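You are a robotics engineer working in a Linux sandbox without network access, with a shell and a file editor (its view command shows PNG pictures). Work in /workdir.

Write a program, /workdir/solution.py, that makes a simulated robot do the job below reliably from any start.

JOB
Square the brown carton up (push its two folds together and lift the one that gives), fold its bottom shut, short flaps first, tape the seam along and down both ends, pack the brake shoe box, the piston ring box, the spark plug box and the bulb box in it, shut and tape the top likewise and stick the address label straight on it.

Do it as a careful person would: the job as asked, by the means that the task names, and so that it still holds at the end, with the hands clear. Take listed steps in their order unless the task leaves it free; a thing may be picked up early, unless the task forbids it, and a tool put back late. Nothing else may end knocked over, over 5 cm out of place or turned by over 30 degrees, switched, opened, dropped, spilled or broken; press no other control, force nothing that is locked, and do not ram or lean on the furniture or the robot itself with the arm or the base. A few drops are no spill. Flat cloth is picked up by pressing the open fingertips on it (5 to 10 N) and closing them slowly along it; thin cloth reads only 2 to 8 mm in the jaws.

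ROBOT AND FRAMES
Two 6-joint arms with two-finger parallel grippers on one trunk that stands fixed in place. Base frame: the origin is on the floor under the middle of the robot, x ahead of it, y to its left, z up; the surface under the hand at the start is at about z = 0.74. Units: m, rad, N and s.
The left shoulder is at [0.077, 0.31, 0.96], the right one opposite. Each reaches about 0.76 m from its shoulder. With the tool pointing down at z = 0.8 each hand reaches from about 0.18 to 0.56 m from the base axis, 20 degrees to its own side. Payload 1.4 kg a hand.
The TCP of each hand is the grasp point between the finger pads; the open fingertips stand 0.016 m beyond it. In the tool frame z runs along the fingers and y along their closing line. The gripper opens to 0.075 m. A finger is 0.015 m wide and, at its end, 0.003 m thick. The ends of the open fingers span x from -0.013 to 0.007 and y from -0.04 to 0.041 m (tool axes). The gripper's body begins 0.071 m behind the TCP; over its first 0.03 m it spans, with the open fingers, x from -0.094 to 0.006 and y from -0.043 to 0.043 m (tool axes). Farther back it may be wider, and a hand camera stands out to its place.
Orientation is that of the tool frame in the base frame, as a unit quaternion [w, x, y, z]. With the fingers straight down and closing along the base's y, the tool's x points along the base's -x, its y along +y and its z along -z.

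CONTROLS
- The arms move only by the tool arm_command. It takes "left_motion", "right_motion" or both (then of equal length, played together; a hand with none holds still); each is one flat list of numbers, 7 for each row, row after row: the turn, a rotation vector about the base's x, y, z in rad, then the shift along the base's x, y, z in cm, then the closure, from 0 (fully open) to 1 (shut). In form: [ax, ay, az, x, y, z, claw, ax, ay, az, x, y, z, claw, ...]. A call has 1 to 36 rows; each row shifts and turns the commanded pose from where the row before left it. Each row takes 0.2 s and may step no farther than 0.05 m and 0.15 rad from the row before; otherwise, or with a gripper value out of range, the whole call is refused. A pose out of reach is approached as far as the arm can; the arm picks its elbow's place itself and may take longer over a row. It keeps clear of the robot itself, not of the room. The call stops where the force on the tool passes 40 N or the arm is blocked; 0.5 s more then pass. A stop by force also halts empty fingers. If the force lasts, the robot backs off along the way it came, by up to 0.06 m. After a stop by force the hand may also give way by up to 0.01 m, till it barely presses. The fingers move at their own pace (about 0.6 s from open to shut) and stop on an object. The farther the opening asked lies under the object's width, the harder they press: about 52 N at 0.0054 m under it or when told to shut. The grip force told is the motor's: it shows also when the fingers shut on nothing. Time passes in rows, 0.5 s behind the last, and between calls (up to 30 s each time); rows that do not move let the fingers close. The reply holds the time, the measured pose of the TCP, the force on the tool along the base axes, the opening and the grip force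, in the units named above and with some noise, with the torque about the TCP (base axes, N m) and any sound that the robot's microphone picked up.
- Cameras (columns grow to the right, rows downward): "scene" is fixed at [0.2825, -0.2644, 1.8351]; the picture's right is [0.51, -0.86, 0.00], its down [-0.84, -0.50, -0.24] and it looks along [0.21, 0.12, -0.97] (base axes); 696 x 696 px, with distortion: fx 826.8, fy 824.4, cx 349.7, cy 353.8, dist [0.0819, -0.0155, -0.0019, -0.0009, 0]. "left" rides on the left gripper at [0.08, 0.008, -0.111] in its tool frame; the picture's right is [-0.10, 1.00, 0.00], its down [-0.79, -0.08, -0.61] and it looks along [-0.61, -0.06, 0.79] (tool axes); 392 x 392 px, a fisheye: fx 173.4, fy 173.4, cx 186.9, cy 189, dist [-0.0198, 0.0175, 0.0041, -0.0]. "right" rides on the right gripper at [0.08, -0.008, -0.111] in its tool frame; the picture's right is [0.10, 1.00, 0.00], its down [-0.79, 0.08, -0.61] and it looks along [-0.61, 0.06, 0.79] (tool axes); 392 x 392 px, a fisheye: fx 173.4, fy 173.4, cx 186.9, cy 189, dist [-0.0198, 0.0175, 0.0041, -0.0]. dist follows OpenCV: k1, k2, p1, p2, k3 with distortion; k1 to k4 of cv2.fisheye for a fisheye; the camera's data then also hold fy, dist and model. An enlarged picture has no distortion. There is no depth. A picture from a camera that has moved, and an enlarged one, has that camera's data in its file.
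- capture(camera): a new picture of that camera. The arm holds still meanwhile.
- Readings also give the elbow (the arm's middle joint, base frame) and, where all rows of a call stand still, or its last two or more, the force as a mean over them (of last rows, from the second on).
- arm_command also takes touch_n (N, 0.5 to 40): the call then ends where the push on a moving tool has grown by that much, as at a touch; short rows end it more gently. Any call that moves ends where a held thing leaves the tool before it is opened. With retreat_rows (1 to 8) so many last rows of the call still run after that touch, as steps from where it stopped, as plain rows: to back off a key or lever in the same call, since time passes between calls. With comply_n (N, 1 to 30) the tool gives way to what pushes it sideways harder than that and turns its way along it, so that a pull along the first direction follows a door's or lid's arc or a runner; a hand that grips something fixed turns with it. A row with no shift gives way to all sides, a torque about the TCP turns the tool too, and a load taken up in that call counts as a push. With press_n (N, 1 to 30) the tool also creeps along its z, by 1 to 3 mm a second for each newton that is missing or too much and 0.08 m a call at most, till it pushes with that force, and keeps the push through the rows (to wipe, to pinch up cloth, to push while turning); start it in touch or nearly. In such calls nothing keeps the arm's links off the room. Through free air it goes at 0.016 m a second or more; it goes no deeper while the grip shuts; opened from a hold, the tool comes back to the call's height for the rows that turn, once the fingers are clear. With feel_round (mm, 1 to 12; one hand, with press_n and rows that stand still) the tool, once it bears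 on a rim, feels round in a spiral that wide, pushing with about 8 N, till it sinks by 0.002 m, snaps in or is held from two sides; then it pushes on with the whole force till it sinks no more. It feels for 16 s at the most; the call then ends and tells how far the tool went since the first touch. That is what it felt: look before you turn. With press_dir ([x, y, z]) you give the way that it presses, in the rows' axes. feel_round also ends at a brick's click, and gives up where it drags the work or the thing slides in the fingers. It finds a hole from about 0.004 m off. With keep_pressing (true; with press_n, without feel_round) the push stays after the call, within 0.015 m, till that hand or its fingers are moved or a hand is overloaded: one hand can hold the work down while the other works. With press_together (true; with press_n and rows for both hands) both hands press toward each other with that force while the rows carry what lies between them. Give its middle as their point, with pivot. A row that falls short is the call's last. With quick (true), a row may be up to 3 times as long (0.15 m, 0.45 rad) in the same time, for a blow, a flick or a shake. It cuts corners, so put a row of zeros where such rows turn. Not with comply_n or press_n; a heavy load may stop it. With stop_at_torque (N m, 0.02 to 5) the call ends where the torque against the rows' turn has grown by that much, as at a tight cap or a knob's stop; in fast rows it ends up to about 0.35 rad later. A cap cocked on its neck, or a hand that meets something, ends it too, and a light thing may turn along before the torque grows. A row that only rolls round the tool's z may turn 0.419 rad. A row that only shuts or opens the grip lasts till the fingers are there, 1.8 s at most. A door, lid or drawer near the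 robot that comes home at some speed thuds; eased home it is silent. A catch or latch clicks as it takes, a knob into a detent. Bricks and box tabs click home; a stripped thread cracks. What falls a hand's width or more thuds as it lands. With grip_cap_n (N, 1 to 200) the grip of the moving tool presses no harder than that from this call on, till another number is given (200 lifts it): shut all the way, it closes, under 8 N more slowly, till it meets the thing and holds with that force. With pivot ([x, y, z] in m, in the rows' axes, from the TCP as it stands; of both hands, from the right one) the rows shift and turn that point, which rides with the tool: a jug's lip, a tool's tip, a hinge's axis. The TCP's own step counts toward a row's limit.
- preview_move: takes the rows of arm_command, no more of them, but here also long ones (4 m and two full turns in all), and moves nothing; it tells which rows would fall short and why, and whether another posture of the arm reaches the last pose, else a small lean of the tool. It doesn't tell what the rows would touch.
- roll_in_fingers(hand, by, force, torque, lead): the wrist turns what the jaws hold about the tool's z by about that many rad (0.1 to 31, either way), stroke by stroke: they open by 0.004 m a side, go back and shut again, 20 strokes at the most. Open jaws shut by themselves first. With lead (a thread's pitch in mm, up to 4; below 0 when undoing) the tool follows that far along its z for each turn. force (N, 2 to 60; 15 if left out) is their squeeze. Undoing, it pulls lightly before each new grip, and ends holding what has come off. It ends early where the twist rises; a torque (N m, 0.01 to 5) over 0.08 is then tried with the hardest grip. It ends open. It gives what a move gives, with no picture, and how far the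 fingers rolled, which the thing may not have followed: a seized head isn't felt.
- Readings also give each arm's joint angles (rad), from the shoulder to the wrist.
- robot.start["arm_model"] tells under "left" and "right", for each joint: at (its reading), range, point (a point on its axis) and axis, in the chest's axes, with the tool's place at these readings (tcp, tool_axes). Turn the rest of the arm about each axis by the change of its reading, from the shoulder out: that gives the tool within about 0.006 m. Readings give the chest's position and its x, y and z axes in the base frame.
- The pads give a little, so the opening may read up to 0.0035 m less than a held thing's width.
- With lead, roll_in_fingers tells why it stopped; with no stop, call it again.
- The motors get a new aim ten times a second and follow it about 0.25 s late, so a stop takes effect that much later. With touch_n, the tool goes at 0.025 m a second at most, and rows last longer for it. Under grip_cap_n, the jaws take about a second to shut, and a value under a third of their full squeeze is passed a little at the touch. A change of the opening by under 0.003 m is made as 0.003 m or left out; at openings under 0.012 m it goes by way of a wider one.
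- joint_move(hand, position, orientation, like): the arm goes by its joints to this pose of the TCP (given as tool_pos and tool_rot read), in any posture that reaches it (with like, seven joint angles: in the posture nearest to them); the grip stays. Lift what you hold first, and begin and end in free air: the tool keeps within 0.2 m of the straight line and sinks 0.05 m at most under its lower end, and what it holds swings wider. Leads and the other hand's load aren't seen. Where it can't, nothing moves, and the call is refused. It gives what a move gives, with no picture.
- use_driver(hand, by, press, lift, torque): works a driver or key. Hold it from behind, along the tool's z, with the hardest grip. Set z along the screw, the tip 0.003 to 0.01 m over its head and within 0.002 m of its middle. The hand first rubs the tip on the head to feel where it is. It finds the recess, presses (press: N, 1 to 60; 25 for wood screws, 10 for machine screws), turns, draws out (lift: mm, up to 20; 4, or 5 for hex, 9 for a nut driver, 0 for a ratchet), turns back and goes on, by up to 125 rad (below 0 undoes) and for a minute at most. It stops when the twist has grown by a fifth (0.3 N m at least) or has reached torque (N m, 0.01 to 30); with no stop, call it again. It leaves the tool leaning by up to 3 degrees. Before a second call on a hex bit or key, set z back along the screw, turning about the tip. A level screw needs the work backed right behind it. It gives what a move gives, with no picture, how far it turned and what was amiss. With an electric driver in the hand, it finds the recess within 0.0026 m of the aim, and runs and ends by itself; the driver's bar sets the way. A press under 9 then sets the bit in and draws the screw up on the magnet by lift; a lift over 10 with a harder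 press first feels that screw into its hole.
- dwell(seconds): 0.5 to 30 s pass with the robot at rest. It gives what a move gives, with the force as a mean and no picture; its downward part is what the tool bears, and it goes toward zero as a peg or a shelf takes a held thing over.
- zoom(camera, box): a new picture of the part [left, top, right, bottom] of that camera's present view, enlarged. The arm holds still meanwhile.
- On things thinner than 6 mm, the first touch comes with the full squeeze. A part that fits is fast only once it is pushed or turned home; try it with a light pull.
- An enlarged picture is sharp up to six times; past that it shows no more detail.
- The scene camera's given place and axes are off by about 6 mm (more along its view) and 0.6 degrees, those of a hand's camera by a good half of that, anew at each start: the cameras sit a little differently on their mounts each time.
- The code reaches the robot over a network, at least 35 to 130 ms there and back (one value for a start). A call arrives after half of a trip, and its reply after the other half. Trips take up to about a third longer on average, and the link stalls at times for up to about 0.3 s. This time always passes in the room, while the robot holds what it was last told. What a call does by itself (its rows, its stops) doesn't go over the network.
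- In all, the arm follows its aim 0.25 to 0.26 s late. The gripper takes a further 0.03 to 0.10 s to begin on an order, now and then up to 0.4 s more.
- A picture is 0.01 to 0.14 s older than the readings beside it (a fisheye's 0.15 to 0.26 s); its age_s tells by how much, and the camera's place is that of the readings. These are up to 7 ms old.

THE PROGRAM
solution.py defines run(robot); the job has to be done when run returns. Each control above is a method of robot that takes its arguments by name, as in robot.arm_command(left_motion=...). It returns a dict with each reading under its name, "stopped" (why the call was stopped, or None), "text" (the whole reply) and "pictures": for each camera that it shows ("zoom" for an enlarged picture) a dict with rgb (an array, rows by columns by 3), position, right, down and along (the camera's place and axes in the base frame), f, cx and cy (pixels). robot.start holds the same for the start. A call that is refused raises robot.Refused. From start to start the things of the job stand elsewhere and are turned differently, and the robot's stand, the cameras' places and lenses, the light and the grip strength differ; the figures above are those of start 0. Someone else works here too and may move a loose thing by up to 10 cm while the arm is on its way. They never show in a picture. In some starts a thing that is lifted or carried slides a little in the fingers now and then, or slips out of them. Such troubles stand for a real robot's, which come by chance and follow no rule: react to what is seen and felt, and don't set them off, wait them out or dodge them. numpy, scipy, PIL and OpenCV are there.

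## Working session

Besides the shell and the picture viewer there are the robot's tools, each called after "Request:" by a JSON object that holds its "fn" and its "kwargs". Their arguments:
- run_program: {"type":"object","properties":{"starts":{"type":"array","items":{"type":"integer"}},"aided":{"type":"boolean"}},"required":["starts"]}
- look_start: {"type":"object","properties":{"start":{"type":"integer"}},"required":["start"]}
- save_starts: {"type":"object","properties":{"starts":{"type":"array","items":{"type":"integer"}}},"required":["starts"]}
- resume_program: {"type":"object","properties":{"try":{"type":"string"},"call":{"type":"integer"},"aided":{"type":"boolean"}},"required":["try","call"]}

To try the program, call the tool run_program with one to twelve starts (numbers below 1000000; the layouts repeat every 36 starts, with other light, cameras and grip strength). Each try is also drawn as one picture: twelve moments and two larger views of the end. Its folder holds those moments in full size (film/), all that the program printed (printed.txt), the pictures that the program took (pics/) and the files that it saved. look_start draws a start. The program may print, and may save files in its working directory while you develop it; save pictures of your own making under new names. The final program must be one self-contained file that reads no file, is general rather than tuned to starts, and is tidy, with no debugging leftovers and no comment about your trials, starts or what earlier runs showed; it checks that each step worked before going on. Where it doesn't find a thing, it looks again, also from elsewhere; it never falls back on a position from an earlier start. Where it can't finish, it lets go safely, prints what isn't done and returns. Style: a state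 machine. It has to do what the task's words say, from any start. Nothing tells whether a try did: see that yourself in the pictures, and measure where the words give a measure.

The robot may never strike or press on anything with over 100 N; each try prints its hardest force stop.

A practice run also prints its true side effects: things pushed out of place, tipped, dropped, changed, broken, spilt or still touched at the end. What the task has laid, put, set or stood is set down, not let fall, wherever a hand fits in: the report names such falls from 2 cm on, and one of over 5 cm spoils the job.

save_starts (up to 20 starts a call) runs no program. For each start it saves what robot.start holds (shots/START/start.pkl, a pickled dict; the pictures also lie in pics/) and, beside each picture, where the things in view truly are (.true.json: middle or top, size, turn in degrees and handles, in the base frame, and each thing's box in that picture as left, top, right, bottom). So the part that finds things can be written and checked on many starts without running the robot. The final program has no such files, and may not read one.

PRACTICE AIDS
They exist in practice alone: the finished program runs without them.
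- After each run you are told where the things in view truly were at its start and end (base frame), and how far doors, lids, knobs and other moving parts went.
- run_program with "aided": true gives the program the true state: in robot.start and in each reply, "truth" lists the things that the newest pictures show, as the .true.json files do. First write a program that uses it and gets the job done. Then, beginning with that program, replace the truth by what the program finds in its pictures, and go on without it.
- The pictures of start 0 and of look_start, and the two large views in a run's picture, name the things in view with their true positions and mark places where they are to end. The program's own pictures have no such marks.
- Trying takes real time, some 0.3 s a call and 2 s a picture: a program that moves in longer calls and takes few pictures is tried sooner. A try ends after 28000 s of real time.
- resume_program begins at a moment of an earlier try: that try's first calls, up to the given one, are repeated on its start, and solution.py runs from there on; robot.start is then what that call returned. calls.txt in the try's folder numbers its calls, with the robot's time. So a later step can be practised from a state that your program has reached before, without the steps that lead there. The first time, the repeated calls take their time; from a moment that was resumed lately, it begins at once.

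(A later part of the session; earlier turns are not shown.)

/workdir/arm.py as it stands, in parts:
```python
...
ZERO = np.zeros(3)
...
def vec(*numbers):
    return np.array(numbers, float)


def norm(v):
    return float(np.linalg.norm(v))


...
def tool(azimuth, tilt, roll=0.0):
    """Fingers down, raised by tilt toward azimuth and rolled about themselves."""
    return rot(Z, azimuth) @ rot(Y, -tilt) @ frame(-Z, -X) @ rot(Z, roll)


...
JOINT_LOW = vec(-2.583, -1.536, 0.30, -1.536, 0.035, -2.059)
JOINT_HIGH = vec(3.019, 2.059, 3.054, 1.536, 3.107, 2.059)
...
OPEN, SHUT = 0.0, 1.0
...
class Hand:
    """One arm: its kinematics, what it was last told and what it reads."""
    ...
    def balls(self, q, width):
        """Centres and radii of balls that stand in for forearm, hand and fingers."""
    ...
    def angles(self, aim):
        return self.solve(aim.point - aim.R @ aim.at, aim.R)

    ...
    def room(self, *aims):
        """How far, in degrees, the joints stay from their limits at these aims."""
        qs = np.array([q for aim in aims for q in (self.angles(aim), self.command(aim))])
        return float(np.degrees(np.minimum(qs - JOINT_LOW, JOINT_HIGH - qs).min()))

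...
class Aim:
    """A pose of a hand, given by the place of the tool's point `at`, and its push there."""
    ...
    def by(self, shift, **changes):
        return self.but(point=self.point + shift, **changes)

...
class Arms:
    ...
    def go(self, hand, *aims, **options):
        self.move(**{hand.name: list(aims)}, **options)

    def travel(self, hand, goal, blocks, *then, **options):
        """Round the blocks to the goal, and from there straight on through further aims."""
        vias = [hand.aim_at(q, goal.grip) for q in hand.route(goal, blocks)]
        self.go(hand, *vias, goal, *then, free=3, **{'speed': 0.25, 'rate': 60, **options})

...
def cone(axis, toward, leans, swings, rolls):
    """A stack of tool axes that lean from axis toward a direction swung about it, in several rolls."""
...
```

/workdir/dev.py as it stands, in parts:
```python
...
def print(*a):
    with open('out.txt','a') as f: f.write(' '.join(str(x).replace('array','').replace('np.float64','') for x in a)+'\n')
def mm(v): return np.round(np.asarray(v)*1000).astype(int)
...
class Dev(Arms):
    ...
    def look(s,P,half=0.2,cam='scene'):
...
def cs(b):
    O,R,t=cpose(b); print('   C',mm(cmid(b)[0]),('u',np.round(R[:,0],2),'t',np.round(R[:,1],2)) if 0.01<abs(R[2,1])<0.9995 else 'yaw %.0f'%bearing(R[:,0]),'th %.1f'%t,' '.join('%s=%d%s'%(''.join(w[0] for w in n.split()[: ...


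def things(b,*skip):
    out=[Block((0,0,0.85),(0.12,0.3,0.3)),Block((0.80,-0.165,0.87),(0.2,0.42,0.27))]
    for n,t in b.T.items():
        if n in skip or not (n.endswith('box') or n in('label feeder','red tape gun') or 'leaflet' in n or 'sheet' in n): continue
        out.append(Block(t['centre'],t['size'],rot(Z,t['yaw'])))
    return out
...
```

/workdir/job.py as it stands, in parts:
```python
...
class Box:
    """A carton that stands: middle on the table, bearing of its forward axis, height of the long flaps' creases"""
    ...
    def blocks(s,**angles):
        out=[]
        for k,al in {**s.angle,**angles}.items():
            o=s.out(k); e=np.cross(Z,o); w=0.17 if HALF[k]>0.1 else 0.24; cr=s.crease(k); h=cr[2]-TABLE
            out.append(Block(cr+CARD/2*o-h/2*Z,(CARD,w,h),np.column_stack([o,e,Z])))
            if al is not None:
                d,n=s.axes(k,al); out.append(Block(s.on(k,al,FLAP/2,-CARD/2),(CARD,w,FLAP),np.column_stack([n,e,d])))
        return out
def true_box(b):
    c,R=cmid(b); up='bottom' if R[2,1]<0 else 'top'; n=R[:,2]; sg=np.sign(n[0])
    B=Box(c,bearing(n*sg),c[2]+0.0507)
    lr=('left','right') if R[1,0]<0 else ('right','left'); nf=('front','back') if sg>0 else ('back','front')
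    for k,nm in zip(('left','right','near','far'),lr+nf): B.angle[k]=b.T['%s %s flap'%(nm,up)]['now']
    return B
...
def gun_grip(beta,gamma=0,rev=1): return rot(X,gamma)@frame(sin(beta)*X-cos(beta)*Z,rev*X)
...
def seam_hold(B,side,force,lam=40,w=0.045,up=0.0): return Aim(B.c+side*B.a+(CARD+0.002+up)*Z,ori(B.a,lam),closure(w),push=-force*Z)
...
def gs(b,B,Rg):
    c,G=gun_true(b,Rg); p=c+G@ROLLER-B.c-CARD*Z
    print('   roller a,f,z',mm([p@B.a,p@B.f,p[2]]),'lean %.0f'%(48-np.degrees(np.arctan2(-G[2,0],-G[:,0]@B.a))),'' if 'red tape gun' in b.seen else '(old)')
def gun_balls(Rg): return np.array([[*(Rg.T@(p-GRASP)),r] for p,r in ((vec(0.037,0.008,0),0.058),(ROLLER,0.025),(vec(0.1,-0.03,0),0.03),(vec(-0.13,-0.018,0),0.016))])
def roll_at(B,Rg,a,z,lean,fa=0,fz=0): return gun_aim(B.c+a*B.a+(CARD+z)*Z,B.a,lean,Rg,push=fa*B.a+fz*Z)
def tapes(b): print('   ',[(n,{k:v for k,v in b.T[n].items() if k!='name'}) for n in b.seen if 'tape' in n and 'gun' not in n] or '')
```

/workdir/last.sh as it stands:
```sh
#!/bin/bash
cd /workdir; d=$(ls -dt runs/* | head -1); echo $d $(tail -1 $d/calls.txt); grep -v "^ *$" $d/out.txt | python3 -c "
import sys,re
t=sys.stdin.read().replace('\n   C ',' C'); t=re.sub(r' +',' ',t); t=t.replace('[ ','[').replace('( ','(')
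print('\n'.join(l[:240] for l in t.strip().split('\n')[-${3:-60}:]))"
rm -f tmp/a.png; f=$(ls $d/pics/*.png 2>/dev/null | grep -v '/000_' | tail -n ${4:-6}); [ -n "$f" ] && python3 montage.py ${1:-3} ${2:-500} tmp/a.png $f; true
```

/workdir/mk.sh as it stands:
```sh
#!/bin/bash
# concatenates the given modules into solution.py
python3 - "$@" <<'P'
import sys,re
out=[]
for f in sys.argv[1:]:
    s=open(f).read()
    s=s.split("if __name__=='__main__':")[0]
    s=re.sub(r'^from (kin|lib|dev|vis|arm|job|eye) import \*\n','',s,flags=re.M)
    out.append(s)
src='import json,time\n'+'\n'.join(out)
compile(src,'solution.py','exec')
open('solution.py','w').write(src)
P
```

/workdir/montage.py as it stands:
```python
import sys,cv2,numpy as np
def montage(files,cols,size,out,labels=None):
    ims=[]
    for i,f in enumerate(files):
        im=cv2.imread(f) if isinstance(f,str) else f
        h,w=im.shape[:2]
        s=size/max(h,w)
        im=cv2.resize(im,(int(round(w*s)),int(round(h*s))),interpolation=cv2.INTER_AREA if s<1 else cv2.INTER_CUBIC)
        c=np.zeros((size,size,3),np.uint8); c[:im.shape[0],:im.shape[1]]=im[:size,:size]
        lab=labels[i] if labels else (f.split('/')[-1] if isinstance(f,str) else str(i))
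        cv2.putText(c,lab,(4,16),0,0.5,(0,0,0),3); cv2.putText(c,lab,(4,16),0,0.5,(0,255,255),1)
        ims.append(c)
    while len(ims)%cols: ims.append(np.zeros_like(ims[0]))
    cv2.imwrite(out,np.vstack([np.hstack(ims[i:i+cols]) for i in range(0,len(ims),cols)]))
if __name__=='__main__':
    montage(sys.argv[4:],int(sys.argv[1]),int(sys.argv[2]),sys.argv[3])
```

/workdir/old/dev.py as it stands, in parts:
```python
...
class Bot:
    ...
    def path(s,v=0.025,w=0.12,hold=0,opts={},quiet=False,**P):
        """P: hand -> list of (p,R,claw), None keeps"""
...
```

Request:
{"fn": "resume_program", "kwargs": {"try": "045_start20", "call": 128, "aided": true}}

```text
start 20: the program ran to its end; ended at 399 s after 7 calls; force stops 0; side effects: spares carton front bottom is still touched; spares gun is still touched; picture: runs/046_start20/film.png
truly, at the start (base frame, m): brown carton middle [0.45, -0.165, 0.742], turned -90.0 degrees; brake shoe box middle [0.313, 0.063, 0.758], turned -77.0 degrees; brown carton inside top [0.405, -0.165, 0.828], turned -90.0 degrees; piston ring box middle [0.407, 0.212, 0.75], turned 168.0 degrees; spark plug box middle [0.509, 0.239, 0.752], turned 155.0 degrees; bulb box middle [0.638, -0.043, 0.759], turned 2.0 degrees; address label middle [0.635, 0.15, 0.815], turned -90.0 degrees; brown carton front bottom flap middle [0.356, -0.165, 0.742], turned to 0.0 degrees (shut 90.0, open 0.0); brown carton left bottom flap middle [0.36, -0.13, 0.749], turned to 0.0 degrees (shut 90.0, open 0.0); brown carton left wall middle [0.45, -0.13, 0.749], turned to 2.0 degrees (shut 90.0, open 0.0); brown carton back bottom flap middle [0.356, -0.335, 0.752], turned to 0.0 degrees (shut 90.0, open 0.0); brown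 carton back wall middle [0.45, -0.335, 0.752], turned to 178.0 degrees (shut 90.0, open 0.0); brown carton left top flap middle [0.54, -0.13, 0.749], turned to 0.0 degrees (shut 90.0, open 0.0); brown carton front top flap middle [0.544, -0.165, 0.742], turned to 0.0 degrees (shut 90.0, open 0.0); brown carton back top flap middle [0.544, -0.335, 0.752], turned to 0.0 degrees (shut 90.0, open 0.0); label feeder middle [0.661, 0.15, 0.777], turned -90.0 degrees
truly, at the end (base frame, m): brown carton middle [0.283, -0.164, 0.876], turned -69.0 degrees; brake shoe box middle [0.313, 0.063, 0.758], turned -77.0 degrees; brown carton inside top [0.364, -0.133, 0.921], turned -69.0 degrees; piston ring box middle [0.407, 0.212, 0.75], turned 168.0 degrees; spark plug box middle [0.509, 0.239, 0.752], turned 155.0 degrees; bulb box middle [0.638, -0.043, 0.759], turned 2.0 degrees; address label middle [0.635, 0.15, 0.815], turned -90.0 degrees; brown carton left bottom flap middle [0.336, -0.062, 0.923], turned to 90.0 degrees (shut 90.0, open 0.0); brown carton left wall middle [0.322, -0.021, 0.876], turned to 88.0 degrees (shut 90.0, open 0.0); brown carton back bottom flap middle [0.407, -0.122, 0.927], turned to 90.3 degrees (shut 90.0, open 0.0); brown carton front bottom flap middle [0.323, -0.148, 0.927], turned to 90.3 degrees (shut 90.0, open 0.0); red tape gun middle [0.37, -0.163, 1.091], turned -71.0 degrees; brown carton back wall middle [0.447, -0.107, 0.876], turned to 92.0 degrees (shut 90.0, open 0.0); brown carton right bottom flap middle [0.394, -0.208, 0.923], turned to 90.0 degrees (shut 90.0, open 0.0); brown carton left top flap middle [0.322, -0.022, 0.786], turned to 0.5 degrees (shut 90.0, open 0.0); brown carton back top flap middle [0.447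, -0.107, 0.783], turned to 0.2 degrees (shut 90.0, open 0.0)
truly, parts that move: brown carton front bottom flap turns from 90 (shut) to 0 (open) degrees: 0 at the start, 0 to 90.3 on the way, 90.3 at the end; brown carton left bottom flap turns from 90 (shut) to 0 (open) degrees: 0 at the start, 0 to 90 on the way, 90 at the end; brown carton left wall turns from 90 (shut) to 0 (open) degrees: 2 at the start, 2 to 88 on the way, 88 at the end; brown carton back bottom flap turns from 90 (shut) to 0 (open) degrees: 0 at the start, 0 to 90.3 on the way, 90.3 at the end; brown carton back wall turns from 90 (shut) to 0 (open) degrees: 178 at the start, 92 to 178 on the way, 92 at the end; brown carton left top flap turns from 90 (shut) to 0 (open) degrees: 0 at the start, 0 to 0.5 on the way, 0.5 at the end; brown carton front top flap turns from 90 (shut) to 0 (open) degrees: 0 at the start, 0 to 0 on the way, 0 at the end; brown carton back top flap turns from 90 (shut) to 0 (open) degrees: 0 at the start, 0 to 0.2 on the way, 0.2 at the end
```

```bash
cd /workdir; ./last.sh 2 500 60 2
```

```text
runs/046_start20 135 399.0 s zoom
resumed 045_start20 125 dt 0.00 d 0.002
#126 | r [383 -214 945] e[-28 33 -2] r[4 3 5] F[0 0 -8] w21.7
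 roller a,f,z [-93 -12 11] lean -50 
#127 | r [401 -221 954] e[-5 9 3] r[1 0 2] F[2 -2 -1] w21.7
 roller a,f,z [-105 0 25] lean -37 
 note ['heard: rip']
#128 | r [388 -217 934] e[-14 3 -12] r[-1 2 2] F[2 0 3] w21.7
 roller a,f,z [-92 -8 9] lean -30 
 note ['heard: rip']
#129 | r [378 -194 932] e[-12 -6 -14] r[-3 3 2] F[-1 -1 5] w21.7
 roller a,f,z [-68 -11 9] lean -21 
 note ['heard: rip, rip']
#130 | r [369 -161 932] e[-6 -11 -14] r[-3 2 1] F[-1 -3 -1] w21.7
 roller a,f,z [-30 -7 9] lean -21 C[365 -135 876] yaw -69 th 88.0 bb=90 fb=90 ft=6? lb=90 rb=90
```

View /workdir/tmp/a.png

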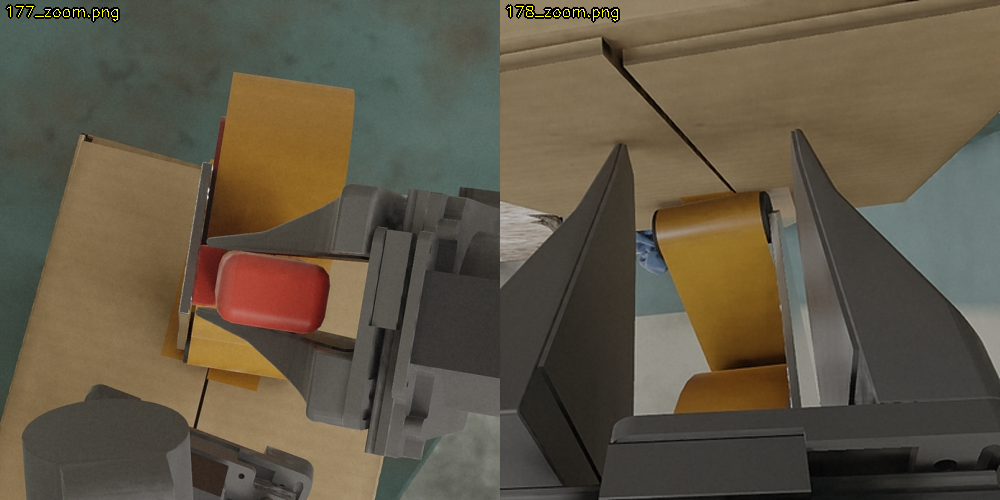

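```bash
cd /workdir; cat > exp.py <<'E'
from job import *
@guard
def run(b):
    B=true_box(b); L,R=b.hands; Rg=gun_grip(18,-5)
    A=lambda a,z,*r,**k: roll_at(B,Rg,a+0.012,z+0.004,*r,**k).by(0.008*B.f)
    b.go(L,L.aim.by(0.03*Z+0.02*B.a,push=ZERO),speed=0.04); cs(b); b.go(L,L.aim.by(0.15*B.a+0.1*Y+0.03*B.f)); b.travel(L,Aim(vec(0.3,0.45,0.95),tool(0,30),SHUT),things(b))
    for x in (A(0.0,0.012,-25,fz=-7),A(0.03,0.012,-25,fz=-7)):
        b.go(R,x,speed=0.04,rate=20); gs(b,B,Rg)
    b.go(R,A(0.03,0.05,-25),speed=0.04); cs(b); b.look(B.c,0.16)
    b.go(R,A(0.12,0.08,0),speed=0.04); cs(b); b.look(B.c,0.16); tapes(b); print(b.seen)
E
./mk.sh arm.py dev.py job.py exp.py
```

```text
(no output)
```

Request:
{"fn": "resume_program", "kwargs": {"try": "046_start20", "call": 135, "aided": true}}

```text
start 20: the program ran to its end; ended at 414 s after 9 calls; force stops 0; side effects: spares gun is still touched; picture: runs/047_start20/film.png
truly, at the start (base frame, m): brown carton middle [0.45, -0.165, 0.742], turned -90.0 degrees; brake shoe box middle [0.313, 0.063, 0.758], turned -77.0 degrees; brown carton inside top [0.405, -0.165, 0.828], turned -90.0 degrees; piston ring box middle [0.407, 0.212, 0.75], turned 168.0 degrees; spark plug box middle [0.509, 0.239, 0.752], turned 155.0 degrees; bulb box middle [0.638, -0.043, 0.759], turned 2.0 degrees; address label middle [0.635, 0.15, 0.815], turned -90.0 degrees; brown carton front bottom flap middle [0.356, -0.165, 0.742], turned to 0.0 degrees (shut 90.0, open 0.0); brown carton left bottom flap middle [0.36, -0.13, 0.749], turned to 0.0 degrees (shut 90.0, open 0.0); brown carton left wall middle [0.45, -0.13, 0.749], turned to 2.0 degrees (shut 90.0, open 0.0); brown carton back bottom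 flap middle [0.356, -0.335, 0.752], turned to 0.0 degrees (shut 90.0, open 0.0); brown carton back wall middle [0.45, -0.335, 0.752], turned to 178.0 degrees (shut 90.0, open 0.0); brown carton left top flap middle [0.54, -0.13, 0.749], turned to 0.0 degrees (shut 90.0, open 0.0); brown carton front top flap middle [0.544, -0.165, 0.742], turned to 0.0 degrees (shut 90.0, open 0.0); brown carton back top flap middle [0.544, -0.335, 0.752], turned to 0.0 degrees (shut 90.0, open 0.0); label feeder middle [0.661, 0.15, 0.777], turned -90.0 degrees
truly, at the end (base frame, m): brown carton middle [0.285, -0.161, 0.876], turned -69.0 degrees; brake shoe box middle [0.313, 0.063, 0.758], turned -77.0 degrees; brown carton inside top [0.366, -0.13, 0.921], turned -69.0 degrees; piston ring box middle [0.407, 0.212, 0.75], turned 168.0 degrees; spark plug box middle [0.509, 0.239, 0.752], turned 155.0 degrees; bulb box middle [0.638, -0.043, 0.759], turned 2.0 degrees; address label middle [0.635, 0.15, 0.815], turned -90.0 degrees; red tape gun middle [0.291, 0.058, 1.151], turned -66.0 degrees; brown carton left bottom flap middle [0.337, -0.06, 0.923], turned to 90.0 degrees (shut 90.0, open 0.0); brown carton left wall middle [0.323, -0.019, 0.876], turned to 88.0 degrees (shut 90.0, open 0.0); brown carton front bottom flap middle [0.325, -0.146, 0.927], turned to 90.2 degrees (shut 90.0, open 0.0); brown carton back bottom flap middle [0.408, -0.12, 0.927], turned to 90.3 degrees (shut 90.0, open 0.0); brown carton back wall middle [0.449, -0.105, 0.876], turned to 92.0 degrees (shut 90.0, open 0.0); brown carton left top flap middle [0.323, -0.02, 0.787], turned to 0.5 degrees (shut 90.0, open 0.0); brown carton right bottom flap middle [0.396, -0.206, 0.923], turned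 to 90.0 degrees (shut 90.0, open 0.0)
truly, parts that move: brown carton front bottom flap turns from 90 (shut) to 0 (open) degrees: 0 at the start, 0 to 90.3 on the way, 90.2 at the end; brown carton left bottom flap turns from 90 (shut) to 0 (open) degrees: 0 at the start, 0 to 90 on the way, 90 at the end; brown carton left wall turns from 90 (shut) to 0 (open) degrees: 2 at the start, 2 to 88 on the way, 88 at the end; brown carton back bottom flap turns from 90 (shut) to 0 (open) degrees: 0 at the start, 0 to 90.3 on the way, 90.3 at the end; brown carton back wall turns from 90 (shut) to 0 (open) degrees: 178 at the start, 92 to 178 on the way, 92 at the end; brown carton left top flap turns from 90 (shut) to 0 (open) degrees: 0 at the start, 0 to 0.5 on the way, 0.5 at the end; brown carton front top flap turns from 90 (shut) to 0 (open) degrees: 0 at the start, 0 to 0 on the way, 0 at the end; brown carton back top flap turns from 90 (shut) to 0 (open) degrees: 0 at the start, 0 to 0.9 on the way, 0.9 at the end
```

```bash
cd /workdir; ./last.sh 2 500 60 2
```

```text
runs/047_start20 144 414.0 s zoom
resumed 046_start20 130 dt -0.30 d 0.010
#131 | l [342 -54 961] e[-3 1 -1] r[0 0 0] F[-1 -1 -3] w45.0 C[365 -134 876] yaw -69 th 88.0 bb=90 fb=90 ft=6? lb=90 rb=90 
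#132 | l [322 197 963] e[3 2 1] r[1 0 1] F[2 0 -1] w45.0
#133 | l [300 450 954] e[0 0 4] r[1 -1 0] F[2 2 1]
 note ['heard: rip']
#134 | r [362 -131 933] e[-6 -10 -13] r[-3 2 1] F[-1 -3 -2] w21.7
 roller a,f,z [1 -2 9] lean -21 
 note ['heard: rip']
#135 | r [353 -107 933] e[-5 -13 -13] r[-4 1 1] F[1 -3 -2] w21.7
 roller a,f,z [27 -5 10] lean -19 
#136 | r [359 -81 986] e[2 12 1] r[1 0 0] F[0 -3 -8] w21.7 C[367 -133 876] yaw -69 th 88.0 bb=90 fb=90 ft=6? lb=90 rb=90 
 note ['heard: snap']
#138 | r [323 7 1007] e[-2 16 -8] r[1 1 2] F[0 -6 -9] w21.7 C[367 -133 876] yaw -69 th 88.0 bb=90 fb=90 ft=6? lb=90 rb=90 
['brown carton', 'brake shoe box', 'inside', 'piston ring box', 'spark plug box', 'bulb box', 'address label', 'red tape gun', 'left bottom flap', 'left wall', 'front bottom flap', 'back bottom flap', 'back wall', 'left top flap', 'right bo
```

View /workdir/tmp/a.png

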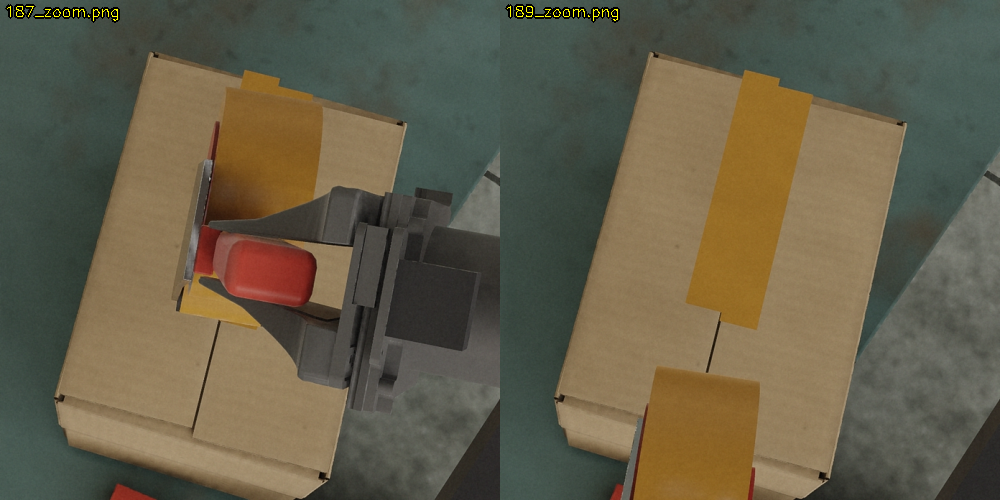

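```bash
cd /workdir; cat > exp.py <<'E'
from job import *
@guard
def run(b):
    B=true_box(b); L,R=b.hands; Rg=gun_grip(18,-5); bl=things(b,'red tape gun')+B.blocks(left=None,right=None,near=90,far=90)
    A=lambda a,z,*r,**k: roll_at(B,Rg,a+0.012,z+0.004,*r,**k).by(0.008*B.f)
    b.quiet=True; b.go(R,A(0.03,0.04,-25),A(0.03,0.016,-25)); b.quiet=False
    for x in (A(0.03,0.012,-25,fz=-4),A(0.06,0.012,-25,fz=-4),A(0.085,0.012,-25,fz=-4)):
        b.go(R,x,speed=0.04,rate=20); gs(b,B,Rg)
    b.quiet=True; b.go(R,A(0.085,0.05,-25),A(-0.18,0.05,-40),A(-0.17,-0.04,-60)); cs(b)
    b.travel(L,seam_hold(B,0.06,0,up=0.03),bl,seam_hold(B,0.06,0),seam_hold(B,0.06,16),speed=0.1); b.quiet=False
    for x in (A(-0.135,-0.04,-60),A(-0.135,-0.04,-60,fa=3),A(-0.135,-0.04,-60,fa=6),A(-0.135,-0.028,-60,fa=6),A(-0.135,-0.016,-60,fa=6),A(-0.135,-0.006,-60,fa=6),A(-0.17,-0.006,-60)):
        b.go(R,x,speed=0.04,rate=20); gs(b,B,Rg)
    cs(b); b.look(B.c-0.12*B.a-0.03*Z,0.12,'right')
E
./mk.sh arm.py dev.py job.py exp.py
```

```text
(no output)
```

Request:
{"fn": "resume_program", "kwargs": {"try": "047_start20", "call": 144, "aided": true}}

```text
start 20: the program ran to its end; ended at 442 s after 15 calls; force stops 0; side effects: spares carton front bottom is still touched; spares gun is still touched; picture: runs/048_start20/film.png
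truly, at the start (base frame, m): brown carton middle [0.45, -0.165, 0.742], turned -90.0 degrees; brake shoe box middle [0.313, 0.063, 0.758], turned -77.0 degrees; brown carton inside top [0.405, -0.165, 0.828], turned -90.0 degrees; piston ring box middle [0.407, 0.212, 0.75], turned 168.0 degrees; spark plug box middle [0.509, 0.239, 0.752], turned 155.0 degrees; bulb box middle [0.638, -0.043, 0.759], turned 2.0 degrees; address label middle [0.635, 0.15, 0.815], turned -90.0 degrees; brown carton front bottom flap middle [0.356, -0.165, 0.742], turned to 0.0 degrees (shut 90.0, open 0.0); brown carton left bottom flap middle [0.36, -0.13, 0.749], turned to 0.0 degrees (shut 90.0, open 0.0); brown carton left wall middle [0.45, -0.13, 0.749], turned to 2.0 degrees (shut 90.0, open 0.0); brown carton back bottom flap middle [0.356, -0.335, 0.752], turned to 0.0 degrees (shut 90.0, open 0.0); brown carton back wall middle [0.45, -0.335, 0.752], turned to 178.0 degrees (shut 90.0, open 0.0); brown carton left top flap middle [0.54, -0.13, 0.749], turned to 0.0 degrees (shut 90.0, open 0.0); brown carton front top flap middle [0.544, -0.165, 0.742], turned to 0.0 degrees (shut 90.0, open 0.0); brown carton back top flap middle [0.544, -0.335, 0.752], turned to 0.0 degrees (shut 90.0, open 0.0); label feeder middle [0.661, 0.15, 0.777], turned -90.0 degrees
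truly, at the end (base frame, m): brown carton middle [0.284, -0.162, 0.876], turned -69.0 degrees; brake shoe box middle [0.313, 0.063, 0.758], turned -77.0 degrees; brown carton inside top [0.365, -0.131, 0.921], turned -69.0 degrees; piston ring box middle [0.407, 0.212, 0.75], turned 168.0 degrees; spark plug box middle [0.509, 0.239, 0.752], turned 155.0 degrees; bulb box middle [0.638, -0.043, 0.759], turned 2.0 degrees; address label middle [0.635, 0.15, 0.815], turned -90.0 degrees; brown carton left bottom flap middle [0.336, -0.06, 0.923], turned to 90.0 degrees (shut 90.0, open 0.0); brown carton front bottom flap middle [0.324, -0.146, 0.927], turned to 90.3 degrees (shut 90.0, open 0.0); brown carton left wall middle [0.322, -0.02, 0.876], turned to 88.0 degrees (shut 90.0, open 0.0); red tape gun middle [0.455, -0.366, 1.041], turned 108.0 degrees; brown carton back bottom flap middle [0.408, -0.12, 0.927], turned to 90.2 degrees (shut 90.0, open 0.0); brown carton back wall middle [0.448, -0.105, 0.876], turned to 92.0 degrees (shut 90.0, open 0.0); brown carton right bottom flap middle [0.395, -0.206, 0.923], turned to 90.0 degrees (shut 90.0, open 0.0); brown carton left top flap middle [0.323, -0.02, 0.786], turned to 0.5 degrees (shut 90.0, open 0.0); brown carton back top flap middle [0.448, -0.105, 0.783], turned to 0.6 degrees (shut 90.0, open 0.0)
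truly, parts that move: brown carton front bottom flap turns from 90 (shut) to 0 (open) degrees: 0 at the start, 0 to 90.3 on the way, 90.3 at the end; brown carton left bottom flap turns from 90 (shut) to 0 (open) degrees: 0 at the start, 0 to 90 on the way, 90 at the end; brown carton left wall turns from 90 (shut) to 0 (open) degrees: 2 at the start, 2 to 88 on the way, 88 at the end; brown carton back bottom flap turns from 90 (shut) to 0 (open) degrees: 0 at the start, 0 to 90.3 on the way, 90.2 at the end; brown carton back wall turns from 90 (shut) to 0 (open) degrees: 178 at the start, 92 to 178 on the way, 92 at the end; brown carton left top flap turns from 90 (shut) to 0 (open) degrees: 0 at the start, 0 to 0.5 on the way, 0.5 at the end; brown carton front top flap turns from 90 (shut) to 0 (open) degrees: 0 at the start, 0 to 0 on the way, 0 at the end; brown carton back top flap turns from 90 (shut) to 0 (open) degrees: 0 at the start, 0 to 1.4 on the way, 0.6 at the end
```

```bash
cd /workdir; ./last.sh 2 500 60 2; python3 montage.py 2 600 tmp/a.png $(ls -d runs/048*/film/* | tail -1) $(ls runs/048*/pics/*zoom.png | tail -1)
```

```text
runs/048_start20 159 441.6 s zoom
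resumed 047_start20 138 dt -0.10 d 0.004
#140 | r [350 -89 939] e[-9 2 -7] r[-1 1 1] F[1 2 -2] w21.7
 roller a,f,z [46 -1 14] lean -23 
 note ['heard: rip']
#141 | r [342 -64 935] e[-6 -1 -12] r[-2 1 2] F[0 -4 -4] w21.7
 roller a,f,z [72 1 9] lean -22 
#142 | r [335 -41 935] e[-5 -1 -11] r[-2 1 1] F[-1 -4 -4] w21.7
 roller a,f,z [96 3 9] lean -22 
 note ['heard: snap'] C[367 -133 876] yaw -69 th 88.0 bb=90 fb=90 ft=6? lb=90 rb=90 
#146 | r [417 -245 895] e[-1 0 1] r[0 -1 1] F[3 -2 -1] w21.7
 roller a,f,z [-134 8 -40] lean -56 
#147 | r [417 -243 894] e[-1 2 0] r[0 0 1] F[4 -6 -2] w21.7
 roller a,f,z [-133 6 -41] lean -56 
 note ['heard: rip']
#148 | r [414 -241 895] e[-4 4 1] r[0 0 1] F[4 -8 -3] w21.7
 roller a,f,z [-134 7 -41] lean -56 
 note ['heard: rip']
#149 | r [414 -240 904] e[-5 5 -3] r[0 0 1] F[1 -6 -7] w21.7
 roller a,f,z [-133 6 -33] lean -57 
#150 | r [413 -240 915] e[-5 5 -4] r[0 0 1] F[0 -5 -8] w21.7
 roller a,f,z [-133 6 -22] lean -56 
 note ['heard: rip']
#151 | r [414 -240 925] e[-5 5 -3] r[0 0 1] F[2 -6 -7] w21.7
 roller a,f,z [-133 6 -12] lean -56 
#152 | r [423 -272 924] e[-8 5 -5] r[0 1 1] F[-4 4 -8] w21.7
 roller a,f,z [-163 3 -13] lean -57 C[366 -134 876] yaw -69 th 88.0 bb=90 fb=90 ft=6? lb=90 rb=90
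```

View /workdir/tmp/a.png

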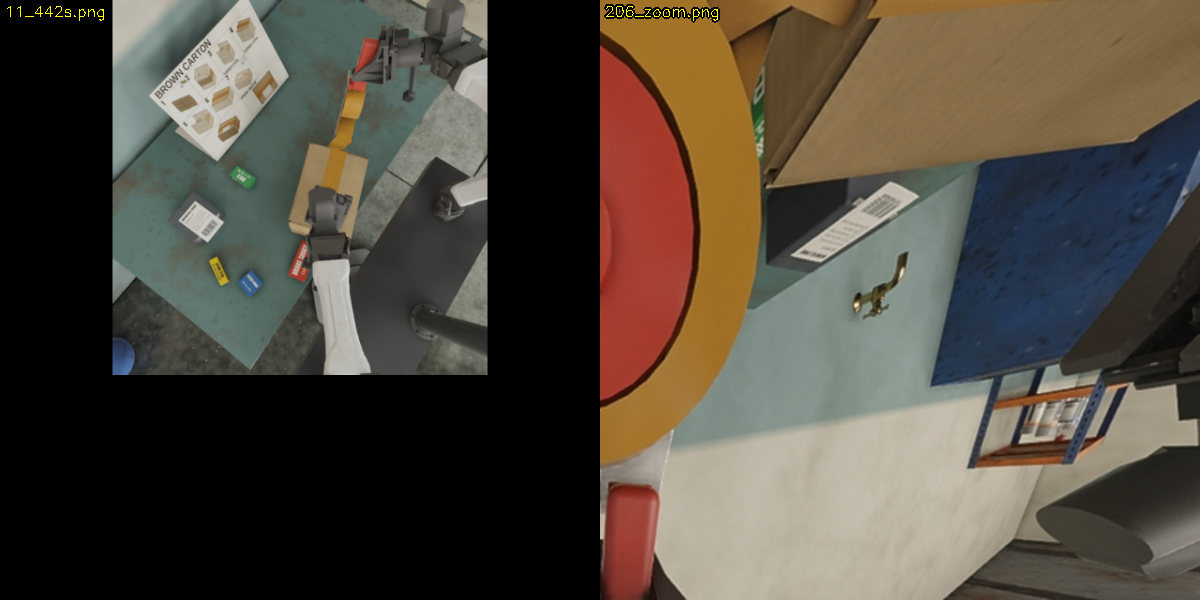

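```bash
cd /workdir; cat > tmp/t.py <<'E'
import sys; sys.path.insert(0,'/workdir')
from job import *
import builtins; print=builtins.print
L,R=Hand('left'),Hand('right'); L.other,R.other=R,L
Rg=gun_grip(18,-5); R.carried=gun_balls(Rg)
st=cone(-Z,X,(0,15,30,45,60),range(-180,180,20),range(0,360,20))
for top in (0.927,0.845):
 for xy,yaw in (((0.37,-0.14),21),((0.42,-0.14),21),((0.40,-0.2),21),((0.40,-0.14),12),((0.40,-0.14),30)):
  B=Box(xy,yaw,top); path=[roll_at(B,Rg,*p) for p in ((-0.04,0.012,-25),(0.03,0.012,-25),(0.11,0.012,-10),(0.136,0,10),(0.136,-0.045,14),(0.16,-0.045,14))]
  rb=[R.balls(R.angles(a),0.022) for a in path]; c2=np.concatenate([x[0] for x in rb]); r2=np.concatenate([x[1] for x in rb])
  print(top,xy,yaw,'room',[round(R.room(a)) for a in path],'wrist',mm(rb[-1][0][-1]),'elbow',mm(rb[-1][0][-5]))
  res=[]
  for a in (-0.06,0,0.06,0.1):
    q=L.angles(Aim(B.c+a*B.a+0.06*B.f+0.005*Z,st)); room=np.degrees(np.minimum(q-JOINT_LOW,JOINT_HIGH-q).min(-1)); ok=room>12
    if not ok.any(): continue
    c1,r1=L.balls(q[ok],0); gap=(np.linalg.norm(c1[:,:,None]-c2,axis=-1)-r1[:,None]-r2).min((1,2)); low=(c1[:,10:,2]-r1[10:]).min(1)-top
    gap=np.where(low>0.01,gap,-1); i=gap.argmax(); print('    a',a,'gap',mm(gap[i]),'room',round(room[ok][i]),'z',np.round(st[ok][i][:,2]@B.R,1),'x',np.round(st[ok][i][:,0]@B.R,1))
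E
python3 tmp/t.py
```

```text
0.927 (0.37, -0.14) 21 room [58, 61, 34, 21, 19, 18] wrist [  98  108 1141] elbow [  75 -139 1183]
    a -0.06 gap -31 room 21 z [-0.1 -0.7 -0.7] x [-0.2  0.7 -0.7]
    a 0 gap -25 room 13 z [-0.4 -0.7 -0.5] x [ 0.9 -0.2 -0.4]
    a 0.06 gap -22 room 40 z [-0.4 -0.6 -0.7] x [ 0.4  0.6 -0.7]
    a 0.1 gap -6 room 31 z [-0.4 -0.7 -0.5] x [-0.6  0.7 -0.4]
0.927 (0.42, -0.14) 21 room [63, 66, 41, 26, 24, 22] wrist [ 141  101 1131] elbow [  92 -141 1183]
    a -0.06 gap -42 room 30 z [ 0.1 -0.7 -0.7] x [-1.  -0.  -0.1]
    a 0 gap -32 room 55 z [ 0.1 -0.7 -0.7] x [-1.  -0.  -0.1]
    a 0.06 gap -32 room 53 z [-0.1 -0.7 -0.7] x [ 0.1  0.7 -0.7]
    a 0.1 gap -21 room 54 z [-0.1 -0.7 -0.7] x [-0.2  0.7 -0.7]
0.927 (0.4, -0.2) 21 room [59, 59, 43, 25, 23, 21] wrist [ 122   42 1133] elbow [  79 -195 1209]
    a -0.06 gap -44 room 14 z [-0.2 -0.9 -0.5] x [-0.8  0.4 -0.4]
    a 0 gap -31 room 30 z [ 0.1 -0.7 -0.7] x [-1.  -0.3  0.1]
    a 0.06 gap -20 room 35 z [-0.4 -0.7 -0.5] x [-0.6  0.7 -0.4]
    a 0.1 gap 0 room 34 z [-0.4 -0.7 -0.5] x [-0.6  0.7 -0.4]
0.927 (0.4, -0.14) 12 room [62, 55, 33, 20, 18, 17] wrist [ 171  148 1142] elbow [ 110  -96 1144]
    a -0.06 gap -41 room 22 z [ 0.2 -0.7 -0.7] x [-0.5  0.5 -0.7]
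    a 0 gap -41 room 22 z [-0.3 -0.8 -0.5] x [-0.9  0.4 -0.2]
    a 0.06 gap -34 room 57 z [ 0.2 -0.7 -0.7] x [-1.  -0.2 -0.1]
    a 0.1 gap -30 room 54 z [-0.  -0.7 -0.7] x [-0.3  0.7 -0.7]
0.927 (0.4, -0.14) 30 room [61, 61, 45, 28, 25, 24] wrist [  85   53 1129] elbow [  68 -187 1207]
    a -0.06 gap -28 room 19 z [-0.2 -0.7 -0.7] x [-1.   0.2  0.1]
    a 0 gap -14 room 32 z [-0.6 -0.7 -0.5] x [-0.7  0.7 -0.2]
    a 0.06 gap 6 room 32 z [-0.6 -0.7 -0.5] x [-0.5  0.7 -0.4]
    a 0.1 gap 16 room 31 z [-0.6 -0.7 -0.5] x [-0.5  0.7 -0.4]
0.845 (0.37, -0.14) 21 room [38, 42, 34, 21, 19, 18] wrist [  98  108 1059] elbow [  77 -118 1168]
    a -0.06 gap -22 room 53 z [-0.2 -0.9 -0.5] x [-1.   0.3 -0.2]
    a 0 gap -7 room 35 z [-0.4 -0.7 -0.5] x [-0.8  0.6 -0.2]
    a 0.06 gap 6 room 48 z [-0.4 -0.6 -0.7] x [-0.3  0.8 -0.5]
    a 0.1 gap 4 room 47 z [-0.4 -0.6 -0.7] x [-0.3  0.8 -0.5]
0.845 (0.42, -0.14) 21 room [44, 47, 41, 26, 24, 22] wrist [ 141  101 1049] elbow [  97 -118 1166]
    a -0.06 gap -35 room 31 z [ 0.5 -0.5 -0.7] x [0.7 0.7 0.1]
    a 0 gap -23 room 63 z [ 0.1 -0.7 -0.7] x [-0.9  0.2 -0.4]
    a 0.06 gap -13 room 32 z [-0.4 -0.7 -0.5] x [-0.6  0.7 -0.4]
    a 0.1 gap 4 room 30 z [-0.4 -0.7 -0.5] x [-0.6  0.7 -0.4]
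0.845 (0.4, -0.2) 21 room [39, 39, 43, 25, 23, 21] wrist [ 122   42 1051] elbow [  85 -162 1195]
    a -0.06 gap -36 room 45 z [ 0.1 -0.9 -0.5] x [-1.  -0.1 -0.2]
    a 0 gap -19 room 17 z [-0.4 -0.7 -0.5] x [ 0.9 -0.2 -0.4]
    a 0.06 gap -3 room 39 z [-0.4 -0.6 -0.7] x [ 0.   0.7 -0.7]
    a 0.1 gap 4 room 48 z [-0.4 -0.6 -0.7] x [-0.3  0.8 -0.5]
0.845 (0.4, -0.14) 12 room [43, 49, 33, 20, 18, 17] wrist [ 171  148 1060] elbow [ 113  -86 1132]
    a -0.06 gap -35 room 50 z [-0.  -0.9 -0.5] x [-0.9  0.3 -0.4]
    a 0 gap -25 room 49 z [-0.  -0.9 -0.5] x [-0.9  0.3 -0.4]
    a 0.06 gap -25 room 48 z [-0.3 -0.7 -0.7] x [ 0.3  0.7 -0.7]
    a 0.1 gap -19 room 46 z [-0.3 -0.7 -0.7] x [-0.1  0.7 -0.7]
0.845 (0.4, -0.14) 30 room [42, 42, 45, 28, 25, 24] wrist [  85   53 1047] elbow [  70 -153 1191]
    a -0.06 gap -1 room 51 z [-0.3 -0.8 -0.5] x [-0.7  0.5 -0.4]
    a 0 gap 3 room 34 z [-0.6 -0.7 -0.5] x [-0.5  0.7 -0.4]
    a 0.06 gap 20 room 47 z [-0.5 -0.5 -0.7] x [-0.1  0.8 -0.5]
    a 0.1 gap 23 room 31 z [-0.6 -0.7 -0.5] x [-0.5  0.7 -0.4]
```

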